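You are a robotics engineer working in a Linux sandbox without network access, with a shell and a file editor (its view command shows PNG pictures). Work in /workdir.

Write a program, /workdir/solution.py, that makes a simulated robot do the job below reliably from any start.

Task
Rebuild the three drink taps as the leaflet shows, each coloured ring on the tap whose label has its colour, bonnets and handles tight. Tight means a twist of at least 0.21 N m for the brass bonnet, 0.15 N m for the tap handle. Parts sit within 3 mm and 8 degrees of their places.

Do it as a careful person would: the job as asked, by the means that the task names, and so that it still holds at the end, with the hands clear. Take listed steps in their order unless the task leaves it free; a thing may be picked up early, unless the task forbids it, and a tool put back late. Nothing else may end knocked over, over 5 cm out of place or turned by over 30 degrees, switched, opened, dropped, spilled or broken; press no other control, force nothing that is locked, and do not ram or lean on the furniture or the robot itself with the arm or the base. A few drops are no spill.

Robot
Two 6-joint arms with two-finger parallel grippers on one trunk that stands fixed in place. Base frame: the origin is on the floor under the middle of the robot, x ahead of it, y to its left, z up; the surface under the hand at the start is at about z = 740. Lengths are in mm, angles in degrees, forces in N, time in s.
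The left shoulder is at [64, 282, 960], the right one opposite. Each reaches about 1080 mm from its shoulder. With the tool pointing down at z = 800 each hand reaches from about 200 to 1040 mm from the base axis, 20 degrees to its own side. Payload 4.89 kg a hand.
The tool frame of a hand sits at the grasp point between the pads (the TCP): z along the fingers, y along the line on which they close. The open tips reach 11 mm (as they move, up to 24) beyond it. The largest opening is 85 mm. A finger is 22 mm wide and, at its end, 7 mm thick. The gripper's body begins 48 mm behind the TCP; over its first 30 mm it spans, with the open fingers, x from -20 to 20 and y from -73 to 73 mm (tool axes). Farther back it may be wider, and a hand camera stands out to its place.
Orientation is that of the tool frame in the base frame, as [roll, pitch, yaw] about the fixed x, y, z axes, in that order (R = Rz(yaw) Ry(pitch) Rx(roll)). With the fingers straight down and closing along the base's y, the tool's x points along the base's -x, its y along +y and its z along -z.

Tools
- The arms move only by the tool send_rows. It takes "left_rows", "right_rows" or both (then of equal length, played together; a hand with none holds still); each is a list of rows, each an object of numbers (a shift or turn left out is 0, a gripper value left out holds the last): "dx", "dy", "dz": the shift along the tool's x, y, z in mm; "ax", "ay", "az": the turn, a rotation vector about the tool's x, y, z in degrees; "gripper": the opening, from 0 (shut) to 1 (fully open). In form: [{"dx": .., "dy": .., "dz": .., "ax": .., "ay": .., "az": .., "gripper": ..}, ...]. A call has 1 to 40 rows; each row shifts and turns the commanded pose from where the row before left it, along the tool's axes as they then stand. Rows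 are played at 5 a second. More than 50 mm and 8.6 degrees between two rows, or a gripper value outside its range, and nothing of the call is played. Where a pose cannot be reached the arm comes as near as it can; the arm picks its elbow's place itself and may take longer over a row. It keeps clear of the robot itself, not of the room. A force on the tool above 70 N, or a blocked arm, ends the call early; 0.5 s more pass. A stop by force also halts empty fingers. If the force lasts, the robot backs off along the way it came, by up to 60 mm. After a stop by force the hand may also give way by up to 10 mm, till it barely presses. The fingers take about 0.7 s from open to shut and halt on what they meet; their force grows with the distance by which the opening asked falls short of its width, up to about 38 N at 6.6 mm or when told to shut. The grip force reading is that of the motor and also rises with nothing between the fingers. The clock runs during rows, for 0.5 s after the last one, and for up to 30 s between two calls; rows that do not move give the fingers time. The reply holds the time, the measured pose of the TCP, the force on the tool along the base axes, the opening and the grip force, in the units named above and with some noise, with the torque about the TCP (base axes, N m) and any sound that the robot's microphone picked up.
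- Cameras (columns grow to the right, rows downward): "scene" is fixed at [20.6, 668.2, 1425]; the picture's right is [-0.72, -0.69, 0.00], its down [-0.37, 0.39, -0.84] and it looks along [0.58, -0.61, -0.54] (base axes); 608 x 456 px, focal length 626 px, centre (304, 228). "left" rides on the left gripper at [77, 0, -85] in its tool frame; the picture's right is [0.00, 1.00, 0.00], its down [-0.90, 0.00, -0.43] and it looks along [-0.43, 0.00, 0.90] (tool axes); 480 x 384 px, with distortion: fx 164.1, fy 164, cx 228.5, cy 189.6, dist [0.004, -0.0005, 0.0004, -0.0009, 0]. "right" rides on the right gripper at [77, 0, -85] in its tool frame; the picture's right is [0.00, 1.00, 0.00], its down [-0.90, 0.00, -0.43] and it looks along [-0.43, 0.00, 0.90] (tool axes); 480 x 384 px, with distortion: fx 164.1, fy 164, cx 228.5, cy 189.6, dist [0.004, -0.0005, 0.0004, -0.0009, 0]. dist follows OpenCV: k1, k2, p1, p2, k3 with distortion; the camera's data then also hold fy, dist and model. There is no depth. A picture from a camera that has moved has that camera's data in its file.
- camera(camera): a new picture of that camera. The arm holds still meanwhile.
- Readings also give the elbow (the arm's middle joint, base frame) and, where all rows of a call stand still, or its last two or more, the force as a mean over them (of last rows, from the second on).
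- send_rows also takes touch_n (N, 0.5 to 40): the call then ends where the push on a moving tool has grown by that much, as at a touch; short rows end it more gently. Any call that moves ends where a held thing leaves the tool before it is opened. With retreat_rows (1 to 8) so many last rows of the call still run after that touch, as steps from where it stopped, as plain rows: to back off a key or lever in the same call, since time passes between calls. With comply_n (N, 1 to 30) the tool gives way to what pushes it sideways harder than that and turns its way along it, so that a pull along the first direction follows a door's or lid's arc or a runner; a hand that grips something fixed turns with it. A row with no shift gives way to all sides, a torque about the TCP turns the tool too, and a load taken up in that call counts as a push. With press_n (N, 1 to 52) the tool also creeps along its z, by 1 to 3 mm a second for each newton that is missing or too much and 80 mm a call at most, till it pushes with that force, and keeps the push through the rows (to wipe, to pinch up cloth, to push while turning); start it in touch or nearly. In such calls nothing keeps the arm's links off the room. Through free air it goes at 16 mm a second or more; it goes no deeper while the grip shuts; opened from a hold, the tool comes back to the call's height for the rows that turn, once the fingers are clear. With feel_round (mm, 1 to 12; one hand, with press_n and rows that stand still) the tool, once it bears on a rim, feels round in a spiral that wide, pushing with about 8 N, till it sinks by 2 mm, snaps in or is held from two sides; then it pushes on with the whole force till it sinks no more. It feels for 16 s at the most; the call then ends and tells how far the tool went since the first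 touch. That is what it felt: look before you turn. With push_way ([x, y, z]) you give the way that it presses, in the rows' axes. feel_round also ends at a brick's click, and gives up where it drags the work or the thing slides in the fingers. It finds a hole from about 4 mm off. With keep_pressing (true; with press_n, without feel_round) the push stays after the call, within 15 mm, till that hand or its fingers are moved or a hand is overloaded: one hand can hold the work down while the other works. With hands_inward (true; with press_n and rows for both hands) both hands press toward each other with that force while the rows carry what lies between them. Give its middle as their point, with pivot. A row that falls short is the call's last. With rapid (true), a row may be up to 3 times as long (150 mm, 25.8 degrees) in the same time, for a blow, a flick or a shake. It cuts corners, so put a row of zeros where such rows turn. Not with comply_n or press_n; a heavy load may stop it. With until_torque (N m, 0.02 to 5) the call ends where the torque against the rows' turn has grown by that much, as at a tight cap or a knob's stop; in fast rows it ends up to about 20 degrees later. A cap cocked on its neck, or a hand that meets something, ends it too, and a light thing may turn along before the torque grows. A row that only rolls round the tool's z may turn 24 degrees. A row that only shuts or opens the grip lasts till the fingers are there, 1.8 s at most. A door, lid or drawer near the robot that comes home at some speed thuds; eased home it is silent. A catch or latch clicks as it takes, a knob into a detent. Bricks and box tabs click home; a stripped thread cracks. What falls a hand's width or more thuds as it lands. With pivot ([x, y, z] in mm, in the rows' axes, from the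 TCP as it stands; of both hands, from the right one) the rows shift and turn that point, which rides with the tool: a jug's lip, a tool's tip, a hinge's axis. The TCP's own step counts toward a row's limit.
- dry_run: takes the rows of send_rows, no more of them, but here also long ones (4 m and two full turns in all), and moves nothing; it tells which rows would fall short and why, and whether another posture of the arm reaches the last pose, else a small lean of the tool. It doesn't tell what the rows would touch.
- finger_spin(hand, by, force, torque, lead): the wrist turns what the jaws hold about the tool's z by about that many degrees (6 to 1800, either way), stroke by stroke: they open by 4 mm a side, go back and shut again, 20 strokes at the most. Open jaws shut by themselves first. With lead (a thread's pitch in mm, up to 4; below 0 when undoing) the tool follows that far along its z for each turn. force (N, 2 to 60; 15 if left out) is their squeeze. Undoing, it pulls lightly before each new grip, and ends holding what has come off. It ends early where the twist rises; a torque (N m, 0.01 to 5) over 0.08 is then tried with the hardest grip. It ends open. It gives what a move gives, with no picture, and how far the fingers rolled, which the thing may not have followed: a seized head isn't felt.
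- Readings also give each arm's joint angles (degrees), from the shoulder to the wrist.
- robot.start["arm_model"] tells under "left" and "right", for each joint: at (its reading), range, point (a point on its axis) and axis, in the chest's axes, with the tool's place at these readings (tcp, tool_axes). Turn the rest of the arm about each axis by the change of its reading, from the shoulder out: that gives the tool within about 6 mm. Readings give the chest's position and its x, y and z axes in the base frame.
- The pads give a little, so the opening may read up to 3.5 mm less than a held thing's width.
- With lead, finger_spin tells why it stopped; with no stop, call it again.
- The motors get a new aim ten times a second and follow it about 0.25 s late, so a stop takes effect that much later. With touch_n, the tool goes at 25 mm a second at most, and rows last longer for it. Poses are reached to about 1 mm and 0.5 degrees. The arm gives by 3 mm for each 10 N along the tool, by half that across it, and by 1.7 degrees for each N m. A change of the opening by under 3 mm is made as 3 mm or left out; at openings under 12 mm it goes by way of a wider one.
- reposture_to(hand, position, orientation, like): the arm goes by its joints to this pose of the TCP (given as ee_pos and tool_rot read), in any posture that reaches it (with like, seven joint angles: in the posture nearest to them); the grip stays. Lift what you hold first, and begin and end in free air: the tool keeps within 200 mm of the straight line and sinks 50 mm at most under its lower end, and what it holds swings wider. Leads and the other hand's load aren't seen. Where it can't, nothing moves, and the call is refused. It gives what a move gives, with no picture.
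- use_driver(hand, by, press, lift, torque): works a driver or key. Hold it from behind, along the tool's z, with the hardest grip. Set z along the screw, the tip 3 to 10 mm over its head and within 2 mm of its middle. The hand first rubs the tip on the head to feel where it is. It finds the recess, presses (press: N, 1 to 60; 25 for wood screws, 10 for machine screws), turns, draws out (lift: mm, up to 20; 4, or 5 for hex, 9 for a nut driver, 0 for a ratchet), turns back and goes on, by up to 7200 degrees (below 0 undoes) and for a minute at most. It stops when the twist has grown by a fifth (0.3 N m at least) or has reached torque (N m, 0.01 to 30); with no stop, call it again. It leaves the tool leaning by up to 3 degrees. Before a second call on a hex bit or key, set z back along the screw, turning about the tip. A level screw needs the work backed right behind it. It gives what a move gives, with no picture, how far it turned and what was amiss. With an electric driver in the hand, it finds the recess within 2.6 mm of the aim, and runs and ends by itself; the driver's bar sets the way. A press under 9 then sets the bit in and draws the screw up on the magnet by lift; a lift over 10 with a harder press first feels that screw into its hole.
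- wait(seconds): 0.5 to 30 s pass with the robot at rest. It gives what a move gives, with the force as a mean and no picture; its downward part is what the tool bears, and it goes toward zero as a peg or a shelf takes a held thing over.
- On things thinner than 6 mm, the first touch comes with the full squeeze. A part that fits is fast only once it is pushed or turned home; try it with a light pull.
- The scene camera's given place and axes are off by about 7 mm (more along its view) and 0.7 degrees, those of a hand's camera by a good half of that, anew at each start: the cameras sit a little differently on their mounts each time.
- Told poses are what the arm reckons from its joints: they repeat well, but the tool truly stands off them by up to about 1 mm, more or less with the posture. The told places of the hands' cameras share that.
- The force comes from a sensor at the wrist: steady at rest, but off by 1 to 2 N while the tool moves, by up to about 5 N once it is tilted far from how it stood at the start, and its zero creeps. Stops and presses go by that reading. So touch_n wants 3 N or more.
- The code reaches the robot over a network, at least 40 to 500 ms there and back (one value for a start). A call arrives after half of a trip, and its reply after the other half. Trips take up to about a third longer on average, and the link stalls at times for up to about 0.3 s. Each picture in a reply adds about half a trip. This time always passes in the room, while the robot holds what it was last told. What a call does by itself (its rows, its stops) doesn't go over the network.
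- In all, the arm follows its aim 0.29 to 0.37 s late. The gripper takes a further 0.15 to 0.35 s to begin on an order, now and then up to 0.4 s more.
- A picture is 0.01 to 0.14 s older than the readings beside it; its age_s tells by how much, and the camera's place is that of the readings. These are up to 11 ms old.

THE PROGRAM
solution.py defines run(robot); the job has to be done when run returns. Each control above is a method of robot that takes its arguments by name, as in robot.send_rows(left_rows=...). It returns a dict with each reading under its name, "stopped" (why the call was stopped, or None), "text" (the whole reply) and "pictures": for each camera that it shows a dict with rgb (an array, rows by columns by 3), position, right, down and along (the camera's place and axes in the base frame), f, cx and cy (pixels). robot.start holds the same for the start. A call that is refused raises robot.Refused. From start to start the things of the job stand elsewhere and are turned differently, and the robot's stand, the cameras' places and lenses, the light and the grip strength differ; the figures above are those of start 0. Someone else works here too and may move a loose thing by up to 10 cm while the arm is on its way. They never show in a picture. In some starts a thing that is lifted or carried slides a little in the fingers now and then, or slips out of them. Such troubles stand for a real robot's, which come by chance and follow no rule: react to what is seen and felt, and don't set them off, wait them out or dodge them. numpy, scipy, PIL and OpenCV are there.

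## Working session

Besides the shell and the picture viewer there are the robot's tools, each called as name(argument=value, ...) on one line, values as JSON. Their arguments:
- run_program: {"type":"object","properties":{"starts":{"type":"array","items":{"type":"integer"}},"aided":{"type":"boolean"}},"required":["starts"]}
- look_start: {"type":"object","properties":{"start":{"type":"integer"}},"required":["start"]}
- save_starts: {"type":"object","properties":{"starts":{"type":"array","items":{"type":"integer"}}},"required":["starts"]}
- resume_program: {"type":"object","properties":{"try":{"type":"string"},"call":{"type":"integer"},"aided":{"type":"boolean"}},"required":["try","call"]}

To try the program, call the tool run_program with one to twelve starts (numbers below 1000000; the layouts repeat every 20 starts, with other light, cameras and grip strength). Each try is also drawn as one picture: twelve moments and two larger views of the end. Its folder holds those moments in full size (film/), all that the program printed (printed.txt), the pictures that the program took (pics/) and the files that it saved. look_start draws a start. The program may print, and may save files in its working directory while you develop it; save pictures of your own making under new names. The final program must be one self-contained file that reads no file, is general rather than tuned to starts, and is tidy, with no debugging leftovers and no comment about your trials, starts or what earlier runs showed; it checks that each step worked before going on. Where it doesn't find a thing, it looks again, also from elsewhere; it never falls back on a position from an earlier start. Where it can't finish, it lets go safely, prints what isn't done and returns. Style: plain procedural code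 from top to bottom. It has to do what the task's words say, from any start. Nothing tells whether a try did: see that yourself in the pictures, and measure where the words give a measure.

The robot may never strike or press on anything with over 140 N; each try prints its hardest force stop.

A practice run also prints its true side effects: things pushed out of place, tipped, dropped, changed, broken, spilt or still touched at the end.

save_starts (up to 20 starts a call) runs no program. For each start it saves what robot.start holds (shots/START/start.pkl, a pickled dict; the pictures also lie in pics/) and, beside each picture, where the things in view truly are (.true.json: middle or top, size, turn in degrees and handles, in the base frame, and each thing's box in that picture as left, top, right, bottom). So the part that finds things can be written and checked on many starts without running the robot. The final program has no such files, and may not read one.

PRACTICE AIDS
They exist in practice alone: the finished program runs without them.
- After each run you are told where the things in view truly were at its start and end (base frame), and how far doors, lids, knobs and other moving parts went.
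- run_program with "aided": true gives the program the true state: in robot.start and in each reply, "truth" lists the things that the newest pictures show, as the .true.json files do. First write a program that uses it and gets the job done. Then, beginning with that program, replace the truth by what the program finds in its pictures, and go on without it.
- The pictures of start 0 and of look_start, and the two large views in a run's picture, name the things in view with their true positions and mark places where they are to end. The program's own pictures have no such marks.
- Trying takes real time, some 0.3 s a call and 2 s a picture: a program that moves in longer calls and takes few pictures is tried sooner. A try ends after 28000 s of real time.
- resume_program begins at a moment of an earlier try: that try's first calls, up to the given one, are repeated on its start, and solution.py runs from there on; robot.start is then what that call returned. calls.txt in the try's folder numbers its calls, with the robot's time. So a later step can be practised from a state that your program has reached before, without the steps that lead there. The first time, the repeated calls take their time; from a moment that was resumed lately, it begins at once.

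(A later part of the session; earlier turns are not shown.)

```bash
cd /workdir && cat src/f_fit.py
```

```text
# Assembling

def height():
    return measured('left')[0][2]


def pressing(rows, force, **options):
    """Plays rows while the left hand presses down; returns why they were stopped, or None."""
    stopped = send('left', rows, press_n=force, **options)['stopped']
    p, rotation = measured('left')
    set_belief('left', p - [0, 0, 0.3 * max(reading('left', 'contact_force')[2], 0)], rotation)
    return stopped


def lower_home(aim, top, seat, slack):
    """Lowers the held part from top to seat, feeling for the way where it meets a rim. True if it came within slack of it."""
    yaw = arms['left']['yaw']
    move('left', (*aim, top), settle=True)
    for radius in (3, 4, 6, 0):
        stopped = move('left', (*aim, seat - 5), yaw, step=3, touch_n=4)  #R move('left', (*aim, seat - 5), yaw, step=3, touch_n=4)
        log('lowered', measured('left')[0] - [*aim, seat], reading('left', 'contact_force'), (stopped or '')[:40])  #D
        before = height()
        if radius and before > seat + slack and holding('left'):
            stopped = pressing([{}] * 5, 6, feel_round=radius)  #R pressing([{}] * 5, 6, feel_round=radius)
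            log('felt', radius, measured('left')[0] - [*aim, seat], reading('left', 'contact_force'), (stopped or '')[:60])  #D
        if not still_holding('left') or height() < seat + slack:
            return holding('left')
        if height() > before - 2:
            move('left', (*aim, before + 4), yaw, settle=True)
    return False


def dropped_in(kind, index):
    """A part that was lost right over its tap may have dropped into its place: feels for it there."""
    hold, xy = HOLD[shape_of(kind)], tap_at(index)
    if holding('left') or np.hypot(*(world['lost_at'] - xy)) > 12:
        return False
    travel('left', xy, hold['hover'], wrist_yaw('left', xy, world['head'][2] + 90), opening=hold['opening'])
    return not move('left', (*xy, hold['seat'] + 2), step=5, touch_n=4) and seize('left', kind)


def let_go():
    release('left')
    move('left', arms['left']['p'] + [0, 0, 30], step=15)


def put_back(hand):
    """Returns the held part to the table or to its place in the rack."""
    kind = arms[hand]['held']
    if kind not in RACK_X:
        return set_down(hand)
    xy, take = rack_slot(kind, world['rack']), HOLD[kind]['take']
    if carry(hand, xy, take + 45, wrist_yaw(hand, xy, world['rack'][2] + 180)):
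        lower_home(xy, take + 40, take, 9)
    if holding(hand):
        let_go()


def over_tap(index):
    """Brings the held part over its tap. Returns where the TCP has to go down, or None if the part was lost."""
    shape = shape_of(arms['left']['held'])
    hold = HOLD[shape]
    for _ in range(3):
        head = world['head']
        yaw = wrist_yaw('left', tap_at(index), *((head[2], head[2] + 180) if shape == 'lever' else (head[2] + 90,)))
        if not carry('left', tap_at(index), hold['hover'], yaw):
            return None
        shot = picture('left')
        if head_in_place(shot, index, shape != 'lever'):
            break
        find_head_again(hold['hover'] + 85)
    else:
        raise RuntimeError('the tap head is not where it was measured')
    if shape not in SHAPES:
        return tap_at(index)
    foot = shot['tcp'][2] - (arms['left']['gripped_at'] - TABLE)
    score, middle, _ = part_match(unmasked(shot), (*shot['tcp'][:2], foot), shape, 6)  #R middle = part_match(unmasked(shot), (*shot['tcp'][:2], foot), shape, 6)[1]
    xy, share = exact_middle(unmasked(shot), shape, middle[:2], foot)
    log('in hand', round(score, 2), round(share, 2), turn_z(-yaw).apply([*(xy - shot['tcp'][:2]), 0])[:2])  #D
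    off_middle = np.dot(xy - shot['tcp'][:2], direction(yaw)) if share > 0.3 else 0.0
    return tap_at(index) - off_middle * direction(yaw)


def regrip(kind, index, z, spare=0.0):
    """Opens the jaws, winds the wrist back to within spare degrees of its limit and takes hold of the part on a tap."""
    xy = tap_at(index)
    grip('left', HOLD[kind]['opening'])
    move('left', (*xy, z), heading('left', xy) + WRIST_LIMIT - 2 - spare, settle=True)
    world['zero'] = reading('left', 'moment')[2]
    return seize('left', kind)


def turn_left_over(index):
    return arms['left']['yaw'] - (heading('left', tap_at(index)) - WRIST_LIMIT + 2)


def lever_is_home(index):
    """Lets go of a lever and feels for its top with the shut jaws."""
    if holding('left'):
        release('left')
    move('left', (*tap_at(index), LEVER_TOP + 20), step=15)
    grip('left', 0)
    touched = move('left', (*tap_at(index), LEVER_TOP - 8), step=3, touch_n=4)
    felt = height()
    log('ODD top', felt, bool(touched))  #D
    move('left', (*tap_at(index), LEVER_TOP + 20), step=15)
    return touched and felt < LEVER_TOP + 4


def find_slot(index):
    """Unless a lever is plainly home, turns it under a light push until its tongue has dropped into the slot."""
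    seat = HOLD['lever']['seat']
    if (height() < seat + SLACK and 'lever' not in world['fallen']) or lever_is_home(index):
        return True
    for _ in range(3):
        if regrip('lever', index, seat + 5):
            pressing([{'az': 5.0}] * 40, 3, until_torque=0.15)
        log('ODD slot', measured('left')[0] - [*tap_at(index), seat], round(turn_left_over(index)))  #D
        if lever_is_home(index):
            return True
    return False


def find_tap_again(kind, index):
    """Lets go of the part on a tap, measures the head anew and comes back over the part."""
    hover = HOLD[kind]['hover']
    let_go()
    travel('left', tap_at(index), hover, wrist_yaw('left', tap_at(index), world['head'][2] + 90))
    if not head_in_place(picture('left'), index, True):
        find_head_again(hover + 85)
    travel('left', tap_at(index), hover, None)


def pulled_aside(index):
    return np.hypot(*(measured('left')[0][:2] - tap_at(index))) > DRIFT


def ready_to_turn(kind, index, angle):
    """Takes a new grip if the hand is off the tap's axis or the wrist has less than angle left. False if that fails."""
    z = min(height(), THREAD[kind]['hold'])
    if pulled_aside(index):
        log('ODD pulled')  #D
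        find_tap_again(kind, index)
    return (holding('left') and turn_left_over(index) >= angle) or regrip(kind, index, z)


def run_down(kind, index):
    """Spins a bonnet or a handle down to just short of its seat. What binds early is backed off."""
    thread, turned = THREAD[kind], 0.0
    for _ in range(18):
        if not ready_to_turn(kind, index, 60):
            break
        start = arms['left']['yaw']
        count = int(min(turn_left_over(index), thread['free'] - turned) / 22)
        stopped = pressing([{'az': 22.0}] * count, 3, until_torque=0.12)
        log('stroke', count, measured('left')[0] - [*tap_at(index), 0], round(arms['left']['yaw']), reading('left', 'contact_force'), (stopped or '')[:40])  #D
        if stopped and not pulled_aside(index):
            if turned + start - arms['left']['yaw'] > thread['least']:
                log('ODD early seat')  #D
                return True
            log('ODD binds')  #D
            pressing([{'az': -22.0}] * max(1, int((start - arms['left']['yaw']) / 22)), 3)
        turned += start - arms['left']['yaw']
        if turned > thread['free'] - 22:
            return True
    return False


def twist(angles):
    """Turns the held part by each of the angles in turn, and rests."""
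    send('left', [{'az': angle} for angle in angles] + [{}, {}])
    set_belief('left', arms['left']['p'], measured('left')[1])


def tighten(kind, index, enough, firm):
    """Turns on in small steps, never back, until the twist is firm or stays high enough while the pads slip."""
    twists = [0.0]
    while len(twists) < 120 and ready_to_turn(kind, index, 150 if len(twists) == 1 else 15):
        if max(twists[-4:]) < 0.09:
            pressing([{'az': 10.0}, {}, {}], 3)
        else:
            twist([THREAD[kind]['step']])
        twists.append(reading('left', 'moment')[2] - world['zero'])
        high = sum(value > enough for value in twists)
        if high > 10 or (high > 1 and twists[-1] > firm):
            log('curve', np.array(twists))  #D
            return True
    log('ODD curve', np.array(twists))  #D
    return False


def straighten_lever(index):
    """A handle drags its lever round in the slot. Eased back slowly from snug, it takes the lever back with it;
    returned quickly, it clamps the lever before that can follow."""
    if not regrip('handle', index, height(), 110):
        return False
    twist([-20.0] + [-0.5] * 80)
    twist([20.0] * 3)
    return holding('left')


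def screw_down(kind, index):
    if not run_down(kind, index):
        return False
    if kind == 'handle' and not (tighten(kind, index, *SNUG) and straighten_lever(index)):
        return False
    return tighten(kind, index, *THREAD[kind]['twists'])


def mount(kind, index):
    """Fetches one part and fits it to a tap."""
    shape = shape_of(kind)
    hold = HOLD[shape]
    for _ in range(5):
        log('==', kind, index)  #D
        if shape in RACK_X:
            fetch_from_rack(kind)
        else:
            fetch_part(kind)
        aim = over_tap(index)
        slack = LEVER_SLACK if kind == 'lever' else SLACK
        if aim is not None and lower_home(aim, hold['hover'] - 3, hold['seat'], slack) or dropped_in(kind, index):
            break
        if holding('left'):
            log('ODD put back')  #D
            move('left', (*arms['left']['p'][:2], hold['hover']), step=8)
            put_back('left')
    else:
        raise RuntimeError('the %s did not go onto its tap' % kind)
    if shape in RACK_X:
        world[kind] += 1
    if shape == 'handle':
        world['safe'] = HOLD['handle']['carry']
    fast = screw_down(kind, index) if kind in THREAD else kind != 'lever' or find_slot(index)
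    if holding('left'):
        let_go()
    if not fast:
        raise RuntimeError('the %s did not go fully home' % kind)


def clear_hands():
    """Puts down what the working hand still holds and takes it out of the way."""
    hand = world['working']
    try:
        if holding(hand):
            put_back(hand)
        park(hand)
    except Exception as trouble:
        print('The %s hand could not be cleared: %s.' % (hand, trouble))
        grip(hand, 50)


def run(robot):
    begin(robot)
    steps = [(shape, index) for shape in ('lever', 'bush', 'bonnet', 'ring', 'handle') for index in range(3)]
    try:
        survey()
        while steps:
            shape, index = steps[0]
            mount(kind_of(shape, world['labels'][index]), index)
            steps.pop(0)
    except Exception as trouble:
        import traceback; traceback.print_exc()  #D
        left_over = ', '.join('%s on tap %d' % (shape, index + 1) for shape, index in steps)
        print('Stopped: %s. Not done: %s.' % (trouble, left_over))
    clear_hands()
```

```bash
cd /workdir && cat dev/x19.py && ls runs | tail -15 && cat build.sh
```

```text
# lever, bonnet and handle through the new tightening
def brief():
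    tr=io['reply']['truth']; at=measured('left')[0][:2]
    g=lambda n,k='yaw':([x[k] for x in tr if x['name']==n and (n=='tap head' or (np.hypot(*(np.array(x['centre'][:2])-at))<8 and x['centre'][2]>840))]+[np.nan])[0]
    return '%.2f/B%.0f/L%.0f/H%.0f'%(reading('left','moment')[2]-world['zero'],wrap(g('brass bonnet')-g('tap head')),wrap(2*(g('tap lever')-g('tap head')))/2,wrap(g('tap handle')-g('tap head')))
trail=[]
real_tighten,real_twist,real_screw=tighten,twist,screw_down
def tighten(*a):
    ok=real_tighten(*a); trail.append(brief()); return ok
def twist(a):
    real_twist(a)
    if len(a)>1: trail.append(brief())
def screw_down(kind,index):
    trail.clear(); ok=real_screw(kind,index)
    if kind=='handle' and ok:
        trail.append('| undo')
        for _ in range(2): real_twist([-3.0]); trail.append(brief())
    log('S',kind,index,*trail); return ok
050_start526
051_start526
052_start526
053_start530
053_start532
053_start534
053_start535
053_start538
054_start526
055_start526
056_start541
056_start543
056_start544
056_start547
056_start549
# build.sh dev [extra.py] | final
cd /workdir
if [ "$1" = final ]; then cat src/[a-z]_*.py | grep -v '#D$' | sed -E 's/^( *).*#R (.*)$/\1\2/' > solution.py
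else cat src/[a-z]_*.py dev/logwrap.py $2 > solution.py; fi
python -m py_compile solution.py && wc -l solution.py
```

run_program(starts=[550,551,552,553,554,555,556,557,558,559])

```text
start 550: the program ran to its end; ended at 1480 s after 676 calls; force stops 0; side effects: none; picture: runs/057_start550/film.png
truly, at the start (base frame, mm): tap head middle [670.0, 90.0, 796.0], turned -90.0 degrees; tap lever middle [664.0, 285.0, 777.0], turned -86.0 degrees; nylon bush middle [677.0, -97.0, 744.0], turned 70.0 degrees; blue ring middle [602.0, -319.0, 747.0], turned 172.0 degrees; tap lever middle [724.0, 289.0, 777.0], turned -86.0 degrees; nylon bush middle [795.0, 187.0, 744.0], turned -19.0 degrees; red ring middle [545.0, -92.0, 747.0], turned 33.0 degrees; tap lever middle [784.0, 293.0, 777.0], turned -86.0 degrees; nylon bush middle [476.0, 33.0, 744.0], turned -161.0 degrees; yellow ring middle [450.0, 80.0, 747.0], turned -107.0 degrees; brass bonnet middle [538.0, -293.0, 750.0], turned 75.0 degrees; tap handle middle [660.0, 345.0, 810.0], turned 94.0 degrees; brass bonnet middle [561.0, -205.0, 750.0], turned 61.0 degrees; tap handle middle [720.0, 349.0, 810.0], turned 94.0 degrees; brass bonnet middle [720.0, -190.0, 750.0], turned -93.0 degrees; tap handle middle [780.0, 353.0, 810.0], turned 94.0 degrees
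truly, at the end (base frame, mm): tap head middle [669.0, 90.0, 796.0], turned -90.0 degrees; blue ring middle [648.0, 180.0, 872.0], turned 171.0 degrees; red ring middle [648.0, 90.0, 872.0], turned 35.0 degrees; yellow ring middle [648.0, 1.0, 872.0], turned -106.0 degrees; brass bonnet middle [649.0, 90.0, 854.0], turned 64.0 degrees; tap handle middle [649.0, 180.0, 925.0], turned -44.0 degrees; brass bonnet middle [649.0, 180.0, 854.0], turned 53.0 degrees; tap handle middle [649.0, 90.0, 925.0], turned -39.0 degrees; brass bonnet middle [649.0, 0.0, 854.0], turned -108.0 degrees; tap handle middle [649.0, 0.0, 925.0], turned 83.0 degrees

start 551: the program ran to its end; ended at 1257 s after 665 calls; force stops 0; side effects: none; picture: runs/057_start551/film.png
truly, at the start (base frame, mm): tap head middle [733.0, 110.0, 796.0], turned -100.0 degrees; tap lever middle [616.0, 322.0, 777.0], turned -59.0 degrees; nylon bush middle [568.0, 231.0, 744.0], turned 70.0 degrees; blue ring middle [648.0, -146.0, 747.0], turned 60.0 degrees; tap lever middle [668.0, 353.0, 777.0], turned -59.0 degrees; nylon bush middle [702.0, -163.0, 744.0], turned 166.0 degrees; red ring middle [656.0, -202.0, 747.0], turned 133.0 degrees; tap lever middle [719.0, 384.0, 777.0], turned -59.0 degrees; nylon bush middle [529.0, -187.0, 744.0], turned 47.0 degrees; yellow ring middle [580.0, 10.0, 747.0], turned 114.0 degrees; brass bonnet middle [800.0, -88.0, 750.0], turned 113.0 degrees; tap handle middle [585.0, 373.0, 810.0], turned 121.0 degrees; brass bonnet middle [805.0, -245.0, 750.0], turned -109.0 degrees; tap handle middle [636.0, 404.0, 810.0], turned 121.0 degrees; brass bonnet middle [524.0, 30.0, 750.0], turned 34.0 degrees; tap handle middle [687.0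, 435.0, 810.0], turned 121.0 degrees
truly, at the end (base frame, mm): tap head middle [733.0, 111.0, 796.0], turned -100.0 degrees; blue ring middle [729.0, 203.0, 872.0], turned 91.0 degrees; red ring middle [713.0, 114.0, 872.0], turned 133.0 degrees; yellow ring middle [697.0, 26.0, 872.0], turned 116.0 degrees; brass bonnet middle [713.0, 114.0, 854.0], turned 103.0 degrees; tap handle middle [729.0, 203.0, 925.0], turned -54.0 degrees; brass bonnet middle [698.0, 25.0, 854.0], turned -122.0 degrees; tap handle middle [713.0, 114.0, 925.0], turned -58.0 degrees; brass bonnet middle [729.0, 203.0, 854.0], turned 20.0 degrees; tap handle middle [698.0, 26.0, 925.0], turned -53.0 degrees; catch cup middle [615.0, 660.0, 769.0], turned -90.0 degrees; drying rack middle [652.0, 378.0, 758.0], turned -59.0 degrees

start 552: the program ran to its end; ended at 1163 s after 608 calls; force stops 0; side effects: none; picture: runs/057_start552/film.png
truly, at the start (base frame, mm): tap head middle [516.0, 8.0, 796.0], turned 168.0 degrees; tap lever middle [606.0, 255.0, 777.0], turned -56.0 degrees; nylon bush middle [716.0, -104.0, 744.0], turned 148.0 degrees; blue ring middle [394.0, -269.0, 747.0], turned 23.0 degrees; tap lever middle [656.0, 289.0, 777.0], turned -56.0 degrees; nylon bush middle [445.0, -223.0, 744.0], turned 57.0 degrees; red ring middle [736.0, -38.0, 747.0], turned -167.0 degrees; tap lever middle [705.0, 323.0, 777.0], turned -56.0 degrees; nylon bush middle [708.0, 129.0, 744.0], turned 96.0 degrees; yellow ring middle [663.0, -196.0, 747.0], turned 162.0 degrees; brass bonnet middle [602.0, -221.0, 750.0], turned -174.0 degrees; tap handle middle [573.0, 305.0, 810.0], turned 124.0 degrees; brass bonnet middle [671.0, -287.0, 750.0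], turned -140.0 degrees; tap handle middle [622.0, 338.0, 810.0], turned 124.0 degrees; brass bonnet middle [468.0, -291.0, 750.0], turned -88.0 degrees; tap handle middle [672.0, 372.0, 810.0], turned 124.0 degrees
truly, at the end (base frame, mm): tap head middle [516.0, 8.0, 796.0], turned 167.0 degrees; blue ring middle [609.0, 8.0, 872.0], turned 26.0 degrees; red ring middle [521.0, 28.0, 872.0], turned 141.0 degrees; yellow ring middle [433.0, 48.0, 872.0], turned 161.0 degrees; brass bonnet middle [521.0, 28.0, 854.0], turned -166.0 degrees; tap handle middle [609.0, 9.0, 925.0], turned -131.0 degrees; brass bonnet middle [433.0, 48.0, 854.0], turned -63.0 degrees; tap handle middle [521.0, 28.0, 925.0], turned -138.0 degrees; brass bonnet middle [609.0, 8.0, 854.0], turned -99.0 degrees; tap handle middle [433.0, 48.0, 925.0], turned -146.0 degrees; catch cup middle [515.0, 610.0, 769.0], turned -90.0 degrees; grind collar middle [595.0, 655.0, 755.0], turned 90.0 degrees

start 553: the program ran to its end; ended at 1638 s after 769 calls; force stops 0; side effects: none; picture: runs/057_start553/film.png
truly, at the start (base frame, mm): tap head middle [768.0, 44.0, 796.0], turned -87.0 degrees; tap lever middle [612.0, 252.0, 777.0], turned -71.0 degrees; nylon bush middle [631.0, -1.0, 744.0], turned -14.0 degrees; blue ring middle [698.0, -175.0, 747.0], turned 66.0 degrees; tap lever middle [669.0, 271.0, 777.0], turned -71.0 degrees; nylon bush middle [497.0, -57.0, 744.0], turned 16.0 degrees; red ring middle [475.0, -168.0, 747.0], turned -68.0 degrees; tap lever middle [726.0, 290.0, 777.0], turned -71.0 degrees; nylon bush middle [829.0, -284.0, 744.0], turned 96.0 degrees; yellow ring middle [642.0, -348.0, 747.0], turned 175.0 degrees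; brass bonnet middle [679.0, -296.0, 750.0], turned 66.0 degrees; tap handle middle [593.0, 309.0, 810.0], turned 109.0 degrees; brass bonnet middle [776.0, -181.0, 750.0], turned -144.0 degrees; tap handle middle [650.0, 328.0, 810.0], turned 109.0 degrees; brass bonnet middle [753.0, -286.0, 750.0], turned 166.0 degrees; tap handle middle [706.0, 347.0, 810.0], turned 109.0 degrees
truly, at the end (base frame, mm): tap head middle [768.0, 44.0, 796.0], turned -87.0 degrees; blue ring middle [742.0, 133.0, 872.0], turned 70.0 degrees; red ring middle [747.0, 43.0, 872.0], turned -68.0 degrees; tap lever middle [753.0, -47.0, 861.0], turned -86.0 degrees; yellow ring middle [752.0, -47.0, 872.0], turned 176.0 degrees; brass bonnet middle [748.0, 43.0, 854.0], turned 55.0 degrees; tap handle middle [743.0, 133.0, 925.0], turned -27.0 degrees; brass bonnet middle [743.0, 133.0, 854.0], turned -156.0 degrees; tap handle middle [748.0, 43.0, 925.0], turned -39.0 degrees; brass bonnet middle [753.0, -47.0, 854.0], turned 159.0 degrees; tap handle middle [753.0, -47.0, 925.0], turned -33.0 degrees; catch cup middle [615.0, 610.0, 769.0], turned -90.0 degrees

start 554: the program ran to its end; ended at 1108 s after 580 calls; force stops 0; side effects: none; picture: runs/057_start554/film.png
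truly, at the start (base frame, mm): tap head middle [578.0, 32.0, 796.0], turned -4.0 degrees; tap lever middle [537.0, 235.0, 777.0], turned -70.0 degrees; nylon bush middle [407.0, -164.0, 744.0], turned -129.0 degrees; blue ring middle [467.0, -245.0, 747.0], turned -113.0 degrees; tap lever middle [593.0, 256.0, 777.0], turned -70.0 degrees; nylon bush middle [701.0, -304.0, 744.0], turned -87.0 degrees; red ring middle [659.0, -297.0, 747.0], turned -121.0 degrees; tap lever middle [649.0, 277.0, 777.0], turned -70.0 degrees; nylon bush middle [559.0, -231.0, 744.0], turned 127.0 degrees; yellow ring middle [470.0, -308.0, 747.0], turned 90.0 degrees; brass bonnet middle [632.0, -109.0, 750.0], turned 52.0 degrees; tap handle middle [516.0, 292.0, 810.0], turned 110.0 degrees; brass bonnet middle [552.0, -178.0, 750.0], turned -49.0 degrees; tap handle middle [572.0, 312.0, 810.0], turned 110.0 degrees; brass bonnet middle [682.0, -171.0, 750.0], turned 113.0 degrees; tap handle middle [629.0, 333.0, 810.0], turned 110.0 degrees
truly, at the end (base frame, mm): tap head middle [578.0, 32.0, 796.0], turned -4.0 degrees; blue ring middle [487.0, 19.0, 872.0], turned -114.0 degrees; red ring middle [576.0, 12.0, 872.0], turned -120.0 degrees; yellow ring middle [666.0, 6.0, 872.0], turned 90.0 degrees; brass bonnet middle [486.0, 19.0, 854.0], turned 41.0 degrees; tap handle middle [486.0, 19.0, 925.0], turned 48.0 degrees; brass bonnet middle [576.0, 12.0, 854.0], turned -54.0 degrees; tap handle middle [576.0, 12.0, 925.0], turned 54.0 degrees; brass bonnet middle [666.0, 5.0, 854.0], turned 105.0 degrees; tap handle middle [666.0, 5.0, 925.0], turned 46.0 degrees; catch cup middle [515.0, 610.0, 769.0], turned -90.0 degrees; grind collar middle [595.0, 655.0, 755.0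], turned 90.0 degrees

start 555: the program ran to its end; ended at 1131 s after 606 calls; force stops 0; side effects: none; picture: runs/057_start555/film.png
truly, at the start (base frame, mm): tap head middle [614.0, 69.0, 796.0], turned -93.0 degrees; tap lever middle [564.0, 287.0, 777.0], turned -76.0 degrees; nylon bush middle [498.0, 49.0, 744.0], turned 6.0 degrees; blue ring middle [661.0, -375.0, 747.0], turned -162.0 degrees; tap lever middle [623.0, 301.0, 777.0], turned -76.0 degrees; nylon bush middle [370.0, -122.0, 744.0], turned -69.0 degrees; red ring middle [638.0, -180.0, 747.0], turned -87.0 degrees; tap lever middle [681.0, 315.0, 777.0], turned -76.0 degrees; nylon bush middle [501.0, -124.0, 744.0], turned 108.0 degrees; yellow ring middle [426.0, -164.0, 747.0], turned -2.0 degrees; brass bonnet middle [412.0, 18.0, 750.0], turned -145.0 degrees; tap handle middle [550.0, 345.0, 810.0], turned 104.0 degrees; brass bonnet middle [564.0, -115.0, 750.0], turned 82.0 degrees; tap handle middle [608.0, 359.0, 810.0], turned 104.0 degrees; brass bonnet middle [475.0, -342.0, 750.0], turned 118.0 degrees; tap handle middle [667.0, 373.0, 810.0], turned 104.0 degrees
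truly, at the end (base frame, mm): tap head middle [614.0, 69.0, 796.0], turned -93.0 degrees; blue ring middle [598.0, 159.0, 872.0], turned -160.0 degrees; red ring middle [594.0, 70.0, 872.0], turned -88.0 degrees; tap lever middle [589.0, -20.0, 861.0], turned -95.0 degrees; yellow ring middle [589.0, -20.0, 872.0], turned -2.0 degrees; brass bonnet middle [598.0, 160.0, 854.0], turned -154.0 degrees; tap handle middle [598.0, 160.0, 925.0], turned -47.0 degrees; brass bonnet middle [594.0, 70.0, 854.0], turned 2.0 degrees; tap handle middle [594.0, 70.0, 925.0], turned -29.0 degrees; brass bonnet middle [589.0, -20.0, 854.0], turned 104.0 degrees; tap handle middle [589.0, -20.0, 925.0], turned -36.0 degrees; grind collar middle [595.0, 655.0, 755.0], turned 90.0 degrees; drying rack middle [615.0, 330.0, 758.0], turned -76.0 degrees

start 556: the program ran to its end; ended at 1278 s after 686 calls; force stops 0; side effects: none; picture: runs/057_start556/film.png
truly, at the start (base frame, mm): tap head middle [685.0, 33.0, 796.0], turned -104.0 degrees; tap lever middle [581.0, 245.0, 777.0], turned -61.0 degrees; nylon bush middle [644.0, -228.0, 744.0], turned 99.0 degrees; blue ring middle [722.0, -170.0, 747.0], turned 22.0 degrees; tap lever middle [634.0, 275.0, 777.0], turned -61.0 degrees; nylon bush middle [839.0, -16.0, 744.0], turned 84.0 degrees; red ring middle [797.0, -162.0, 747.0], turned -44.0 degrees; tap lever middle [686.0, 304.0, 777.0], turned -61.0 degrees; nylon bush middle [564.0, -213.0, 744.0], turned 177.0 degrees; yellow ring middle [528.0, -145.0, 747.0], turned -92.0 degrees; brass bonnet middle [542.0, -12.0, 750.0], turned 179.0 degrees; tap handle middle [552.0, 297.0, 810.0], turned 119.0 degrees; brass bonnet middle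 [729.0, -237.0, 750.0], turned -25.0 degrees; tap handle middle [604.0, 327.0, 810.0], turned 119.0 degrees; brass bonnet middle [592.0, -163.0, 750.0], turned 90.0 degrees; tap handle middle [656.0, 356.0, 810.0], turned 119.0 degrees
truly, at the end (base frame, mm): tap head middle [684.0, 34.0, 796.0], turned -104.0 degrees; blue ring middle [686.0, 126.0, 872.0], turned 21.0 degrees; red ring middle [664.0, 39.0, 872.0], turned -47.0 degrees; tap lever middle [643.0, -49.0, 861.0], turned -113.0 degrees; yellow ring middle [643.0, -49.0, 872.0], turned -96.0 degrees; brass bonnet middle [687.0, 126.0, 854.0], turned 171.0 degrees; tap handle middle [686.0, 126.0, 925.0], turned -51.0 degrees; brass bonnet middle [643.0, -49.0, 854.0], turned -36.0 degrees; tap handle middle [665.0, 38.0, 925.0], turned -58.0 degrees; brass bonnet middle [665.0, 38.0, 854.0], turned 83.0 degrees; tap handle middle [643.0, -49.0, 925.0], turned -57.0 degrees

start 557: the program ran to its end; ended at 1136 s after 657 calls; force stops 0; side effects: none; picture: runs/057_start557/film.png
truly, at the start (base frame, mm): tap head middle [610.0, 47.0, 796.0], turned -98.0 degrees; tap lever middle [657.0, 257.0, 777.0], turned -75.0 degrees; nylon bush middle [735.0, -123.0, 744.0], turned 4.0 degrees; blue ring middle [559.0, -138.0, 747.0], turned -76.0 degrees; tap lever middle [715.0, 273.0, 777.0], turned -75.0 degrees; nylon bush middle [396.0, -277.0, 744.0], turned 15.0 degrees; red ring middle [644.0, -158.0, 747.0], turned -147.0 degrees; tap lever middle [773.0, 289.0, 777.0], turned -75.0 degrees; nylon bush middle [480.0, -237.0, 744.0], turned 120.0 degrees; yellow ring middle [413.0, 74.0, 747.0], turned 78.0 degrees; brass bonnet middle [550.0, -283.0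, 750.0], turned 68.0 degrees; tap handle middle [641.0, 315.0, 810.0], turned 105.0 degrees; brass bonnet middle [489.0, 239.0, 750.0], turned -68.0 degrees; tap handle middle [699.0, 331.0, 810.0], turned 105.0 degrees; brass bonnet middle [630.0, -306.0, 750.0], turned 66.0 degrees; tap handle middle [757.0, 347.0, 810.0], turned 105.0 degrees
truly, at the end (base frame, mm): tap head middle [608.0, 48.0, 796.0], turned -98.0 degrees; blue ring middle [600.0, 140.0, 872.0], turned -76.0 degrees; red ring middle [588.0, 51.0, 872.0], turned 140.0 degrees; yellow ring middle [575.0, -38.0, 872.0], turned 80.0 degrees; brass bonnet middle [588.0, 51.0, 854.0], turned 52.0 degrees; tap handle middle [601.0, 140.0, 925.0], turned -46.0 degrees; brass bonnet middle [601.0, 140.0, 854.0], turned -85.0 degrees; tap handle middle [588.0, 51.0, 925.0], turned -47.0 degrees; brass bonnet middle [576.0, -39.0, 854.0], turned 51.0 degrees; tap handle middle [576.0, -38.0, 925.0], turned -53.0 degrees

start 558: the program ran to its end; ended at 1355 s after 635 calls; force stops 0; side effects: none; picture: runs/057_start558/film.png
truly, at the start (base frame, mm): tap head middle [621.0, 74.0, 796.0], turned -87.0 degrees; tap lever middle [592.0, 345.0, 777.0], turned -68.0 degrees; nylon bush middle [751.0, -269.0, 744.0], turned 47.0 degrees; blue ring middle [742.0, -89.0, 747.0], turned -42.0 degrees; tap lever middle [648.0, 368.0, 777.0], turned -68.0 degrees; nylon bush middle [421.0, -128.0, 744.0], turned -101.0 degrees; red ring middle [472.0, 42.0, 747.0], turned -129.0 degrees; tap lever middle [703.0, 391.0, 777.0], turned -68.0 degrees; nylon bush middle [669.0, -298.0, 744.0], turned 82.0 degrees; yellow ring middle [452.0, -283.0, 747.0], turned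 138.0 degrees; brass bonnet middle [544.0, -143.0, 750.0], turned -116.0 degrees; tap handle middle [570.0, 401.0, 810.0], turned 112.0 degrees; brass bonnet middle [470.0, -67.0, 750.0], turned -31.0 degrees; tap handle middle [625.0, 423.0, 810.0], turned 112.0 degrees; brass bonnet middle [385.0, 121.0, 750.0], turned 60.0 degrees; tap handle middle [680.0, 446.0, 810.0], turned 112.0 degrees
truly, at the end (base frame, mm): tap head middle [620.0, 74.0, 796.0], turned -87.0 degrees; blue ring middle [595.0, 163.0, 872.0], turned -171.0 degrees; red ring middle [601.0, 73.0, 872.0], turned -126.0 degrees; tap lever middle [606.0, -17.0, 861.0], turned -93.0 degrees; yellow ring middle [605.0, -17.0, 872.0], turned 139.0 degrees; brass bonnet middle [606.0, -17.0, 854.0], turned -121.0 degrees; tap handle middle [595.0, 163.0, 925.0], turned -30.0 degrees; brass bonnet middle [600.0, 73.0, 854.0], turned -45.0 degrees; tap handle middle [600.0, 73.0, 925.0], turned -42.0 degrees; brass bonnet middle [595.0, 163.0, 854.0], turned 51.0 degrees; tap handle middle [606.0, -17.0, 925.0], turned -43.0 degrees; drying rack middle [636.0, 396.0, 758.0], turned -68.0 degrees

start 559: the program ran to its end; ended at 1157 s after 633 calls; force stops 0; side effects: none; picture: runs/057_start559/film.png
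truly, at the start (base frame, mm): tap head middle [645.0, 147.0, 796.0], turned -93.0 degrees; tap lever middle [596.0, 366.0, 777.0], turned -72.0 degrees; nylon bush middle [596.0, -175.0, 744.0], turned 97.0 degrees; blue ring middle [765.0, 12.0, 747.0], turned -12.0 degrees; tap lever middle [653.0, 385.0, 777.0], turned -72.0 degrees; nylon bush middle [701.0, -59.0, 744.0], turned -36.0 degrees; red ring middle [696.0, -123.0, 747.0], turned 45.0 degrees; tap lever middle [710.0, 403.0, 777.0], turned -72.0 degrees; nylon bush middle [521.0, 47.0, 744.0], turned 79.0 degrees; yellow ring middle [536.0, -179.0, 747.0], turned -24.0 degrees; brass bonnet middle [697.0, -241.0, 750.0], turned -54.0 degrees; tap handle middle [577.0, 424.0, 810.0], turned 108.0 degrees; brass bonnet middle [552.0, -67.0, 750.0], turned 176.0 degrees; tap handle middle [634.0, 442.0, 810.0], turned 108.0 degrees; brass bonnet middle [504.0, 199.0, 750.0], turned -177.0 degrees; tap handle middle [692.0, 460.0, 810.0], turned 108.0 degrees
truly, at the end (base frame, mm): tap head middle [644.0, 148.0, 796.0], turned -93.0 degrees; blue ring middle [628.0, 239.0, 872.0], turned 168.0 degrees; red ring middle [624.0, 148.0, 872.0], turned 44.0 degrees; yellow ring middle [620.0, 59.0, 872.0], turned -29.0 degrees; brass bonnet middle [620.0, 59.0, 854.0], turned -65.0 degrees; tap handle middle [629.0, 239.0, 925.0], turned -44.0 degrees; brass bonnet middle [624.0, 149.0, 854.0], turned 159.0 degrees; tap handle middle [624.0, 149.0, 925.0], turned -38.0 degrees; brass bonnet middle [629.0, 238.0, 854.0], turned 165.0 degrees; tap handle middle [620.0, 59.0, 925.0], turned -48.0 degrees; drying rack middle [644.0, 413.0, 758.0], turned -72.0 degrees
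```

```bash
cd /workdir && for s in 550 551 552 553 554 555 556 557 558 559; do echo "$s: $(cat runs/057_start$s/printed.txt | head -5)"; done; cat dev/x18.py; grep -h "^S\b\|S handle" runs/056_start*/printed.txt | head -40; grep -n "SNUG\|THREAD =" -A3 src/a_motion.py | head -30
```

```text
550: 
551: 
552: 
553: 
554: 
555: 
556: 
557: 
558: 
559: 
MODEL={"left": {"at": [12.02, 12.12, 0.0, 81.98, 94.05, 90.01, 12.06], "range": [[-170.0, 170.0], [-95.0, 112.0], [0.0, 0.0], [2.0, 164.0], [-66.0, 273.0], [-170.0, 170.0], [-175.0, 175.0]], "point": [[60.0, 420.0, 0.0], [31.3, 285.0, 0.0], [31.3, 285.0, 0.0], [145.9, 394.6, 415.5], [528.3, 313.1, 387.5], [501.8, 188.9, 387.5], [599.5, 168.1, 287.4]], "axis": [[0.0, 0.0, -1.0], [0.2083, 0.9781, 0.0], [0.0, 0.0, 0.0], [0.2083, 0.9781, 0.0], [-0.2083, -0.9781, 0.0], [0.9781, -0.2083, -0.001], [0.0009, -0.0004, 1.0]], "slides": [False, False, False, False, False, False, False], "tcp": [599.4, 168.2, 145.3], "tool_axes": [[-1.0, -0.0007, 0.0009], [-0.0007, 1.0, 0.0004], [-0.0009, 0.0004, -1.0]]}, "right": {"at": [-13.02, -3.85, 0.0, 98.4, 94.64, 90.11, -13.12], "range": [[-170.0, 170.0], [-95.0, 112.0], [0.0, 0.0], [2.0, 164.0], [-66.0, 273.0], [-170.0, 170.0], [-175.0, 175.0]], "point": [[60.0, -420.0, 0.0], [91.1, -285.6, 0.0], [91.1, -285.6, 0.0], [33.8, -406.8, 424.0], [414.5, -494.8, 393.0], [443.1, -371.1, 393.0], [540.7, -393.8, 293.1]], "axis": [[0.0, 0.0, 1.0], [0.2253, 0.9743, 0.0], [0.0, 0.0, 0.0], [0.2253, 0.9743, 0.0], [-0.2253, -0.9743, 0.0], [-0.9743, 0.2253, -0.0017], [0.0012, -0.0022, -1.0]], "slides": [False, False, False, False, False, False, False], "tcp": [540.8, -394.1, 151.1], "tool_axes": [[-1.0, -0.0018, -0.0012], [-0.0018, 1.0, -0.0022], [0.0012, -0.0022, -1.0]]}}
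def setup(robot):
    robot.start=dict(robot.start,arm_model=MODEL); begin(robot)
    world.update(head=np.array([623.74, -4.61, 255.87]),rack=np.array([606.97, 278.24, 290.99]),working='left',lever=3); arms['left']['mount']=np.array([-0.14, 0.27, -0.04, -1.78, 0.63, -2.32])

def main(robot):
    setup(robot)
    for index in range(HANDLES): mount('handle',index)
HANDLES=3
# lever, bonnet and handle through the new tightening
def brief():
    tr=io['reply']['truth']; at=measured('left')[0][:2]
    g=lambda n,k='yaw':([x[k] for x in tr if x['name']==n and (n=='tap head' or (np.hypot(*(np.array(x['centre'][:2])-at))<8 and x['centre'][2]>840))]+[np.nan])[0]
    return '%.2f/B%.0f/L%.0f/H%.0f'%(reading('left','moment')[2]-world['zero'],wrap(g('brass bonnet')-g('tap head')),wrap(2*(g('tap lever')-g('tap head')))/2,wrap(g('tap handle')-g('tap head')))
trail=[]
real_tighten,real_twist,real_screw=tighten,twist,screw_down
def tighten(*a):
    ok=real_tighten(*a); trail.append(brief()); return ok
def twist(a):
    real_twist(a)
    if len(a)>1: trail.append(brief())
def screw_down(kind,index):
    trail.clear(); ok=real_screw(kind,index); log('S',kind,index,*trail); return ok
76:THREAD = {'bonnet': dict(hold=871, least=720, free=1040, step=5.0, twists=(0.27, 0.62)),
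77-          'handle': dict(hold=962, least=1080, free=1400, step=3.0, twists=(0.24, 0.3))}
78-# The same two twists for a handle that has only just met its ring.
79:SNUG = (0.12, 0.15)
80-# A hand that is pulled this far aside while turning is not on the tap's axis.
81-DRIFT = 3.0
82-
```

```bash
cd /workdir && ls dev/ && for r in 048 049 050 051 052 054 055; do echo "=== $r"; cat runs/${r}_start526/printed.txt | cut -c1-600 | tail -30; done
```

```text
ba1.py
ba2.py
base.py
cal.npy
chk.py
cs.py
d1.py
data.py
e1.py
e10.py
e11.py
e12.py
e13.py
e14.py
e15.py
e16.py
e2.py
e3.py
e4.py
e5.py
e6.py
e7.py
e8.py
e9.py
ev.sh
geo.py
lint.py
logwrap.py
model.py
mont.py
odd.sh
off.py
phase.pkl
pic.py
pp.py
q1.py
q2.py
q2b.py
q3.py
q4.py
q5.py
rough.pkl
s1.py
s2.py
s3.py
s4.py
show.sh
stray.pkl
sub.py
sum.sh
t1.py
t10.py
t11.py
t12.py
t13.py
t14.py
t15.py
t16.py
t17.py
t18.py
t19.py
t2.py
t20.py
t21.py
t22.py
t23.py
t24.py
t25.py
t26.py
t27.py
t28.py
t29.py
t3.py
t30.py
t31.py
t32.py
t33.py
t34.py
t35.py
t36.py
t37.py
t38.py
t39.py
t4.py
t40.py
t41.py
t42.py
t43.py
t44.py
t45.py
t46.py
t47.py
t48.py
t49.py
t5.py
t6.py
t7.py
t8.py
t9.py
taps.pkl
tilts.py
top.py
tr.py
tr2.py
twist.pkl
x0.npy
x1.py
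x10.py
x11.py
x12.py
x13.py
x14.py
x15.py
x16.py
x17.py
x18.py
x19.py
x2.py
x3.py
x4.py
x5.py
x6.py
x7.py
x8.py
x9.py
xc.txt
xd.txt
=== 048
Traceback (most recent call last):
  File "solution.py", line 1445, in <module>
    MODEL={"left": {"at": [12.02, 12.12, 0.0, 81.98, 94.05, 90.01, 12.06], "range": [[-170.0, 170.0], [-95.0, 112.0], [0.0, 0.0], [2.0, 164.0], [-66.0, 273.0], [-170.0, 170.0], [-175.0, 175.0]], "point": [[60.0, 420.0, 0.0], [31.3, 285.0, 0.0], [31.3, 285.0, 0.0], [145.9, 394.6, 415.5], [528.3, 313.1, 387.5], [501.8, 188.9, 387.5], [599.5, 168.1, 287.4]], "axis": [[0.0, 0.0, -1.0], [0.2083, 0.9781, 0.0], [0.0, 0.0, 0.0], [0.2083, 0.9781, 0.0], [-0.2083, -0.9781, 0.0], [0.9781, -0.2083, -0.001], [0.0009, -0.0004, 1.0]], "slides": [false, false, false, false, false, false, false], "tcp": [599.4,
                                                                                                                                                                                                                                                                                                                                                                                                                                                                                                                                                        ^^^^^
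NameError: name 'false' is not defined. Did you mean: 'False'?
=== 049
=== 050
Traceback (most recent call last):
  File "solution.py", line 1441, in run
    try: (main if 'main' in globals() else real_run)(robot)
         ~~~~~~~~~~~~~~~~~~~~~~~~~~~~~~~~~~~~~~~~~~~^^^^^^^
  File "solution.py", line 1462, in main
    nudge(0.0); state('start')
                ~~~~~^^^^^^^^^
  File "solution.py", line 1451, in state
    log('S',tag,'T',round(reading('left','moment')[2]-0.02,2),'F',np.round(reading('left','contact_force')).astype(int),'lever',round(wrap(2*(g('tap lever')-g('tap head')))/2),'handle-lever',round(wrap(g('tap handle')-g('tap lever'))),'head',g('tap head'))
                                                                                                                                              ~^^^^^^^^^^^^^
  File "solution.py", line 1450, in <lambda>
    g=lambda n:[x['yaw'] for x in tr if x['name']==n and (n=='tap head' or np.hypot(*(np.array(x['centre'][:2])-at))<6)][0]
               ~~~~~~~~~~~~~~~~~~~~~~~~~~~~~~~~~~~~~~~~~~~~~~~~~~~~~~~~~~~~~~~~~~~~~~~~~~~~~~~~~~~~~~~~~~~~~~~~~~~~~~~~~^^^
IndexError: list index out of range
=== 051
=== 052
=== 054
=== 055
```

```bash
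cd /workdir && cat dev/logwrap.py; for r in 051 052 054 055; do echo "=== $r"; ls runs/${r}_start526/ | head; cat runs/${r}_start526/log*.txt 2>/dev/null | cut -c1-900 | grep -E " S |^S|curve" | tail -30; done
```

```text
import pickle
np.set_printoptions(precision=2,suppress=True,linewidth=250)
class Log:
    def __init__(s,robot):
        s.robot=robot; s.start=robot.start; s.Refused=robot.Refused; s.log=[('start',{},s.pack(robot.start))]; s.truth=robot.start.get('truth'); s.n=0; s.out=open('log.txt','w')
    def pack(s,r):
        r=dict(r); r.pop('text',None)
        if r.get('pictures'): r['pictures']={k:dict(v,rgb=cv2.imencode('.png',v['rgb'])[1]) for k,v in r['pictures'].items()}
        return r
    def __getattr__(s,n):
        f=getattr(s.robot,n)
        def g(**kw):
            r=f(**kw); s.log.append((n,kw,s.pack(r))); s.n+=1
            if r.get('truth'): s.truth=r['truth']
            for k in r:
                if ('sound' in k or 'hear' in k) and r[k]: log('SOUND',k,r[k])
            return r
        return g
    def note(s,*a): s.log.append(('note',a,{}))
    def save(s):
        pickle.dump(s.log,open('log.pkl','wb')); s.out.close()
def log(*a):
    r=io['robot']; t=' '.join(str(x) for x in a).replace('np.float64','').replace('np.float32','').replace('array','')
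    r.note(t); r.out.write(f"[{r.n}|{len(r.log)-1}|{io['reply']['time_s']:.0f}s] {t}\n"); r.out.flush()
real_run=run
def run(robot):
    robot=Log(robot)
    try: (main if 'main' in globals() else real_run)(robot)
    finally:
        log('END'); robot.save()
=== 051
calls.txt
film
film.png
log.pkl
log.txt
pics
printed.txt
solution.py
[124|177|1152s] S tight 0.32/1N/L-8/H61
[125|179|1154s] S front 0.15/1N/L-9/H62
[126|181|1156s] S b -0.27/1N/L-8/H63
[127|183|1158s] S front -0.10/1N/L-8/H63
[128|185|1160s] S b -0.23/1N/L-8/H65
[129|187|1161s] S tight 0.31/0N/L-8/H63
[130|189|1164s] S lift 0.16/1N/L-8/H63
[131|191|1165s] S b -0.24/0N/L-8/H65
[132|193|1168s] S lift -0.11/0N/L-8/H65
[133|195|1169s] S b -0.25/1N/L-7/H66
[136|199|1174s] S tight 0.34/1N/L-9/H60
[138|202|1177s] S open 0.00/0N/L-9/H60
[180|257|1292s] curve [0.22 0.25 0.29 0.32 0.42]
[181|261|1294s] S ==start 0.27/1N/L-7/H55
[182|263|1296s] S front 0.15/1N/L-7/H55
[183|265|1297s] S b -0.29/1N/L-6/H56
[184|267|1300s] S front -0.09/1N/L-6/H56
[185|269|1301s] S b -0.26/1N/L-5/H57
[186|271|1303s] S tight 0.35/1N/L-6/H56
[187|273|1305s] S lift 0.17/1N/L-6/H56
[188|275|1306s] S b -0.26/1N/L-5/H57
[189|277|1309s] S lift -0.15/1N/L-5/H57
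[190|279|1310s] S b -0.22/1N/L-4/H58
[191|281|1312s] S tight 0.36/1N/L-4/H56
[192|283|1314s] S across 0.20/1N/L-4/H56
[193|285|1316s] S b -0.19/1N/L-3/H57
[194|287|1318s] S across -0.03/1N/L-3/H57
[195|289|1320s] S b -0.21/1N/L-2/H58
[198|293|1324s] S tight 0.33/1N/L-2/H50
[200|296|1327s] S open -0.01/1N/L-2/H50
=== 052
calls.txt
film
film.png
log.pkl
log.txt
pics
printed.txt
solution.py
[38|50|979s] curve on [0.11 0.15 0.17 0.22 0.26 0.3 ]
[45|59|993s] curve [0.05 0.26 0.41]
[46|63|994s] S ==start 0.25/L-9/H56 M [ 0.02 -0.07  0.26] left over 323
[50|68|1001s] S plain 0.46/L-9/H53 -0.08/L-7/H53 -0.04/L-4/H53 -0.04/L-1/H53
[58|77|1013s] S press 0.39/L-9/H53 F[-3.  2. 14.] M[-0.01  0.07  0.27] -0.15/L-7/H53 -0.07/L-4/H53 -0.06/L-1/H53 -0.04/L-1/H53
[66|86|1025s] S pull 0.37/L-9/H53 F[  0.  -1. -16.] M[ 0.07 -0.13  0.21] -0.05/L-8/H53 -0.05/L-5/H53 -0.05/L-2/H53 -0.02/L-2/H53
[74|95|1037s] S front 0.34/L-10/H53 F[-7.  2.  0.] M[-0.23  0.06  0.21] -0.06/L-8/H53 0.00/L-4/H53 -0.02/L-2/H53 -0.03/L-2/H53
[82|104|1049s] S across 0.33/L-10/H53 F[-3.  6.  0.] M[-0.14  0.05  0.23] -0.06/L-8/H53 -0.05/L-4/H53 -0.05/L-2/H53 0.01/L-2/H53
[95|118|1069s] S loosen 0.42/L-10/H53 0.32/L-10/H52 0.23/L-10/H52 0.18/L-10/H52 0.15/L-10/H52 0.14/L-10/H52 0.13/L-10/H52 0.13/L-10/H52 0.10/L-10/H52 0.49/L-10/H48
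[97|121|1073s] S open -0.01/L-10/H48
[137|174|1171s] curve [0.23 0.27 0.3  0.33]
[138|178|1173s] S ==start 0.22/L-8/H59 M [ 0.01 -0.03  0.24] left over 23
[145|186|1187s] S plain 0.36/L-9/H58 -0.25/L-9/H60 -0.25/L-8/H62 -0.24/L-8/H64
[152|194|1198s] S press 0.35/L-8/H60 F[-6. -0. 14.] M[-0.03 -0.06  0.22] -0.25/L-8/H62 -0.23/L-8/H65 -0.24/L-7/H65 -0.15/L-7/H65
[158|201|1207s] S pull 0.31/L-7/H63 F[ -4.  -5. -11.] M[ 0.03 -0.24  0.18] -0.21/L-7/H65 -0.15/L-7/H66 -0.18/L-7/H66 -0.07/L-7/H66
[165|209|1218s] S front 0.36/L-8/H62 F[-10.  -3.   4.] M[-0.08  0.1   0.2 ] -0.15/L-8/H65 -0.24/L-8/H67 -0.16/L-7/H67 -0.09/L-7/H67
[174|219|1232s] S across 0.39/L-9/H59 F[-6. -0.  2.] M[ 0.05 -0.08  0.23] -0.23/L-9/H61 -0.23/L-9/H64 -0.21/L-8/H65 -0.05/L-8/H66
[185|231|1248s] S loosen 0.31/L-9/H62 0.19/L-9/H61 0.14/L-9/H61 0.09/L-9/H61 0.08/L-9/H61 0.06/L-9/H61 0.05/L-9/H61 0.04/L-9/H61 0.05/L-9/H61 0.38/L-10/H55
[187|234|1252s] S open 0.01/L-10/H55
[229|288|1350s] curve [0.15 0.18 0.21 0.26 0.28 0.33]
[230|292|1352s] S ==start 0.23/L-2/H53 M [ 0.   -0.02  0.25] left over 21
[237|300|1367s] S plain 0.35/L-2/H51 -0.24/L-1/H52 -0.21/L-1/H55 -0.19/L0/H57
[244|308|1377s] S press 0.32/L-1/H53 F[-3.  2. 14.] M[-0.04  0.01  0.23] -0.26/L-1/H55 -0.23/L0/H57 -0.19/L0/H59 -0.09/L0/H59
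[252|317|1390s] S pull 0.30/L-1/H53 F[ -0.   1. -16.] M[-0.04 -0.02  0.16] -0.23/L-1/H54 -0.20/L-1/H57 -0.13/L0/H58 -0.04/L0/H58
[260|326|1402s] S front 0.31/L-2/H53 F[-6.  3. -0.] M[-0.06 -0.01  0.2 ] -0.20/L-1/H54 -0.21/L-1/H57 -0.15/L-1/H59 -0.10/L0/H58
[268|335|1414s] S across 0.30/L-2/H53 F[2. 6. 1.] M[-0.01 -0.05  0.18] -0.19/L-1/H54 -0.21/L-1/H57 -0.16/L-1/H59 -0.13/L0/H58
[281|349|1434s] S loosen 0.35/L-2/H50 0.24/L-2/H50 0.17/L-2/H50 0.12/L-2/H50 0.10/L-2/H50 0.09/L-2/H50 0.08/L-2/H50 0.09/L-2/H50 0.07/L-2/H50 0.44/L-3/H44
[283|352|1437s] S open 0.02/L-3/H44
=== 054
calls.txt
film
film.png
log.pkl
log.txt
pics
printed.txt
solution.py
[36|48|978s] S start 0.02/L-6/t0 F[-1. -0.  1.] M[ 0.03 -0.1 ]
[39|52|983s] S set 0.04/L-5/t1 F[-3. -2.  0.] M[-0.05  0.02]
[43|57|989s] S back3 -0.02/L-4/t0 -0.02/L-4/t1 -0.03/L-3/t1 -0.02/L-3/t1
[45|60|998s] S slow -0.03/L-3/t1 -0.05/L-1/t2
[48|64|1002s] S fwd 0.22/L-1/t2 0.24/L-2/t2 0.23/L-2/t1
[53|70|1013s] S lift F[-6. -6. -4.] M[ 0.1 -0.2] -0.09/L-2/t1 -0.09/L-1/t1 -0.13/L-1/t1 -0.12/L1/t2 F[-5. -7. -3.] M[ 0.04 -0.16]
[56|74|1017s] S liftfwd 0.11/L0/t1 0.14/L0/t1 0.16/L-1/t1
[59|78|1027s] S back -0.06/L-1/t1 -0.14/L1/t2
[63|83|1033s] S side F[-10.  -7.   1.] M[ 0.07 -0.09] 0.16/L1/t2 0.19/L0/t2 0.14/L-1/t1 F[-10.  -6.   0.] M[-0.13  0.  ]
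[95|119|1083s] curve [0.   0.05 0.06 0.08 0.07 0.07 0.11 0.11 0.13 0.14 0.18 0.2  0.25 0.26]
[95|120|1083s] S end 0.26/L-6/t0
[136|173|1179s] S start 0.02/L-7/t0 F[-1. -0. -0.] M[ 0.06 -0.17]
[139|177|1184s] S set 0.04/L-6/t1 F[-3. -3.  1.] M[-0.11  0.11]
[143|182|1190s] S back3 -0.02/L-6/t1 -0.04/L-5/t1 -0.05/L-5/t1 -0.05/L-4/t1
[145|185|1199s] S slow -0.01/L-3/t1 -0.02/L-1/t2
[148|189|1203s] S fwd 0.22/L-2/t2 0.23/L-2/t2 0.22/L-2/t2
[153|195|1214s] S lift F[-12. -10.   0.] M[0.01 0.13] -0.03/L-2/t2 -0.02/L-1/t2 0.09/L-1/t2 -0.14/L1/t2 F[-10.  -8.  -0.] M[ 0.11 -0.14]
[156|199|1218s] S liftfwd 0.14/L1/t2 0.14/L1/t2 0.17/L0/t2
[159|203|1228s] S back -0.15/L1/t2 -0.19/L3/t2
[163|208|1234s] S side F[-13. -10.   4.] M[ 0.22 -0.01] 0.25/L2/t2 0.21/L2/t2 0.20/L1/t2 F[-14.  -9.   4.] M[-0.13  0.27]
[195|244|1285s] curve [0.   0.02 0.06 0.04 0.08 0.07 0.09 0.1  0.14 0.14 0.19 0.19 0.22 0.25]
[195|245|1285s] S end 0.25/L-3/t0
=== 055
calls.txt
film
film.png
log.pkl
log.txt
pics
printed.txt
solution.py
[46|58|995s] curve [0.   0.02 0.   0.05 0.08 0.04 0.11 0.1  0.1  0.15 0.13 0.15]
[57|70|1028s] curve [0.   0.22 0.27 0.27 0.33]
[57|71|1028s] S handle 0 0.15/B33/L-7/H70 -0.01/B32/L1/H131 0.17/B32/L0/H71 0.33/B32/L-2/H52
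[108|134|1139s] curve [ 0.    0.   -0.01  0.02  0.02  0.06  0.1   0.09  0.12  0.14  0.15  0.17]
[117|144|1169s] curve [0.   0.33 0.34]
[117|145|1169s] S handle 1 0.17/B126/L-8/H70 0.00/B126/L-1/H130 0.19/B126/L-2/H70 0.34/B125/L-3/H57
[167|207|1282s] curve [0.   0.01 0.01 0.03 0.03 0.04 0.04 0.13 0.15 0.18]
[178|219|1315s] curve [0.   0.21 0.23 0.29 0.32]
[178|220|1315s] S handle 2 0.18/B-147/L-4/H68 -0.01/B-147/L4/H128 0.12/B-147/L2/H68 0.32/B-148/L0/H50
```

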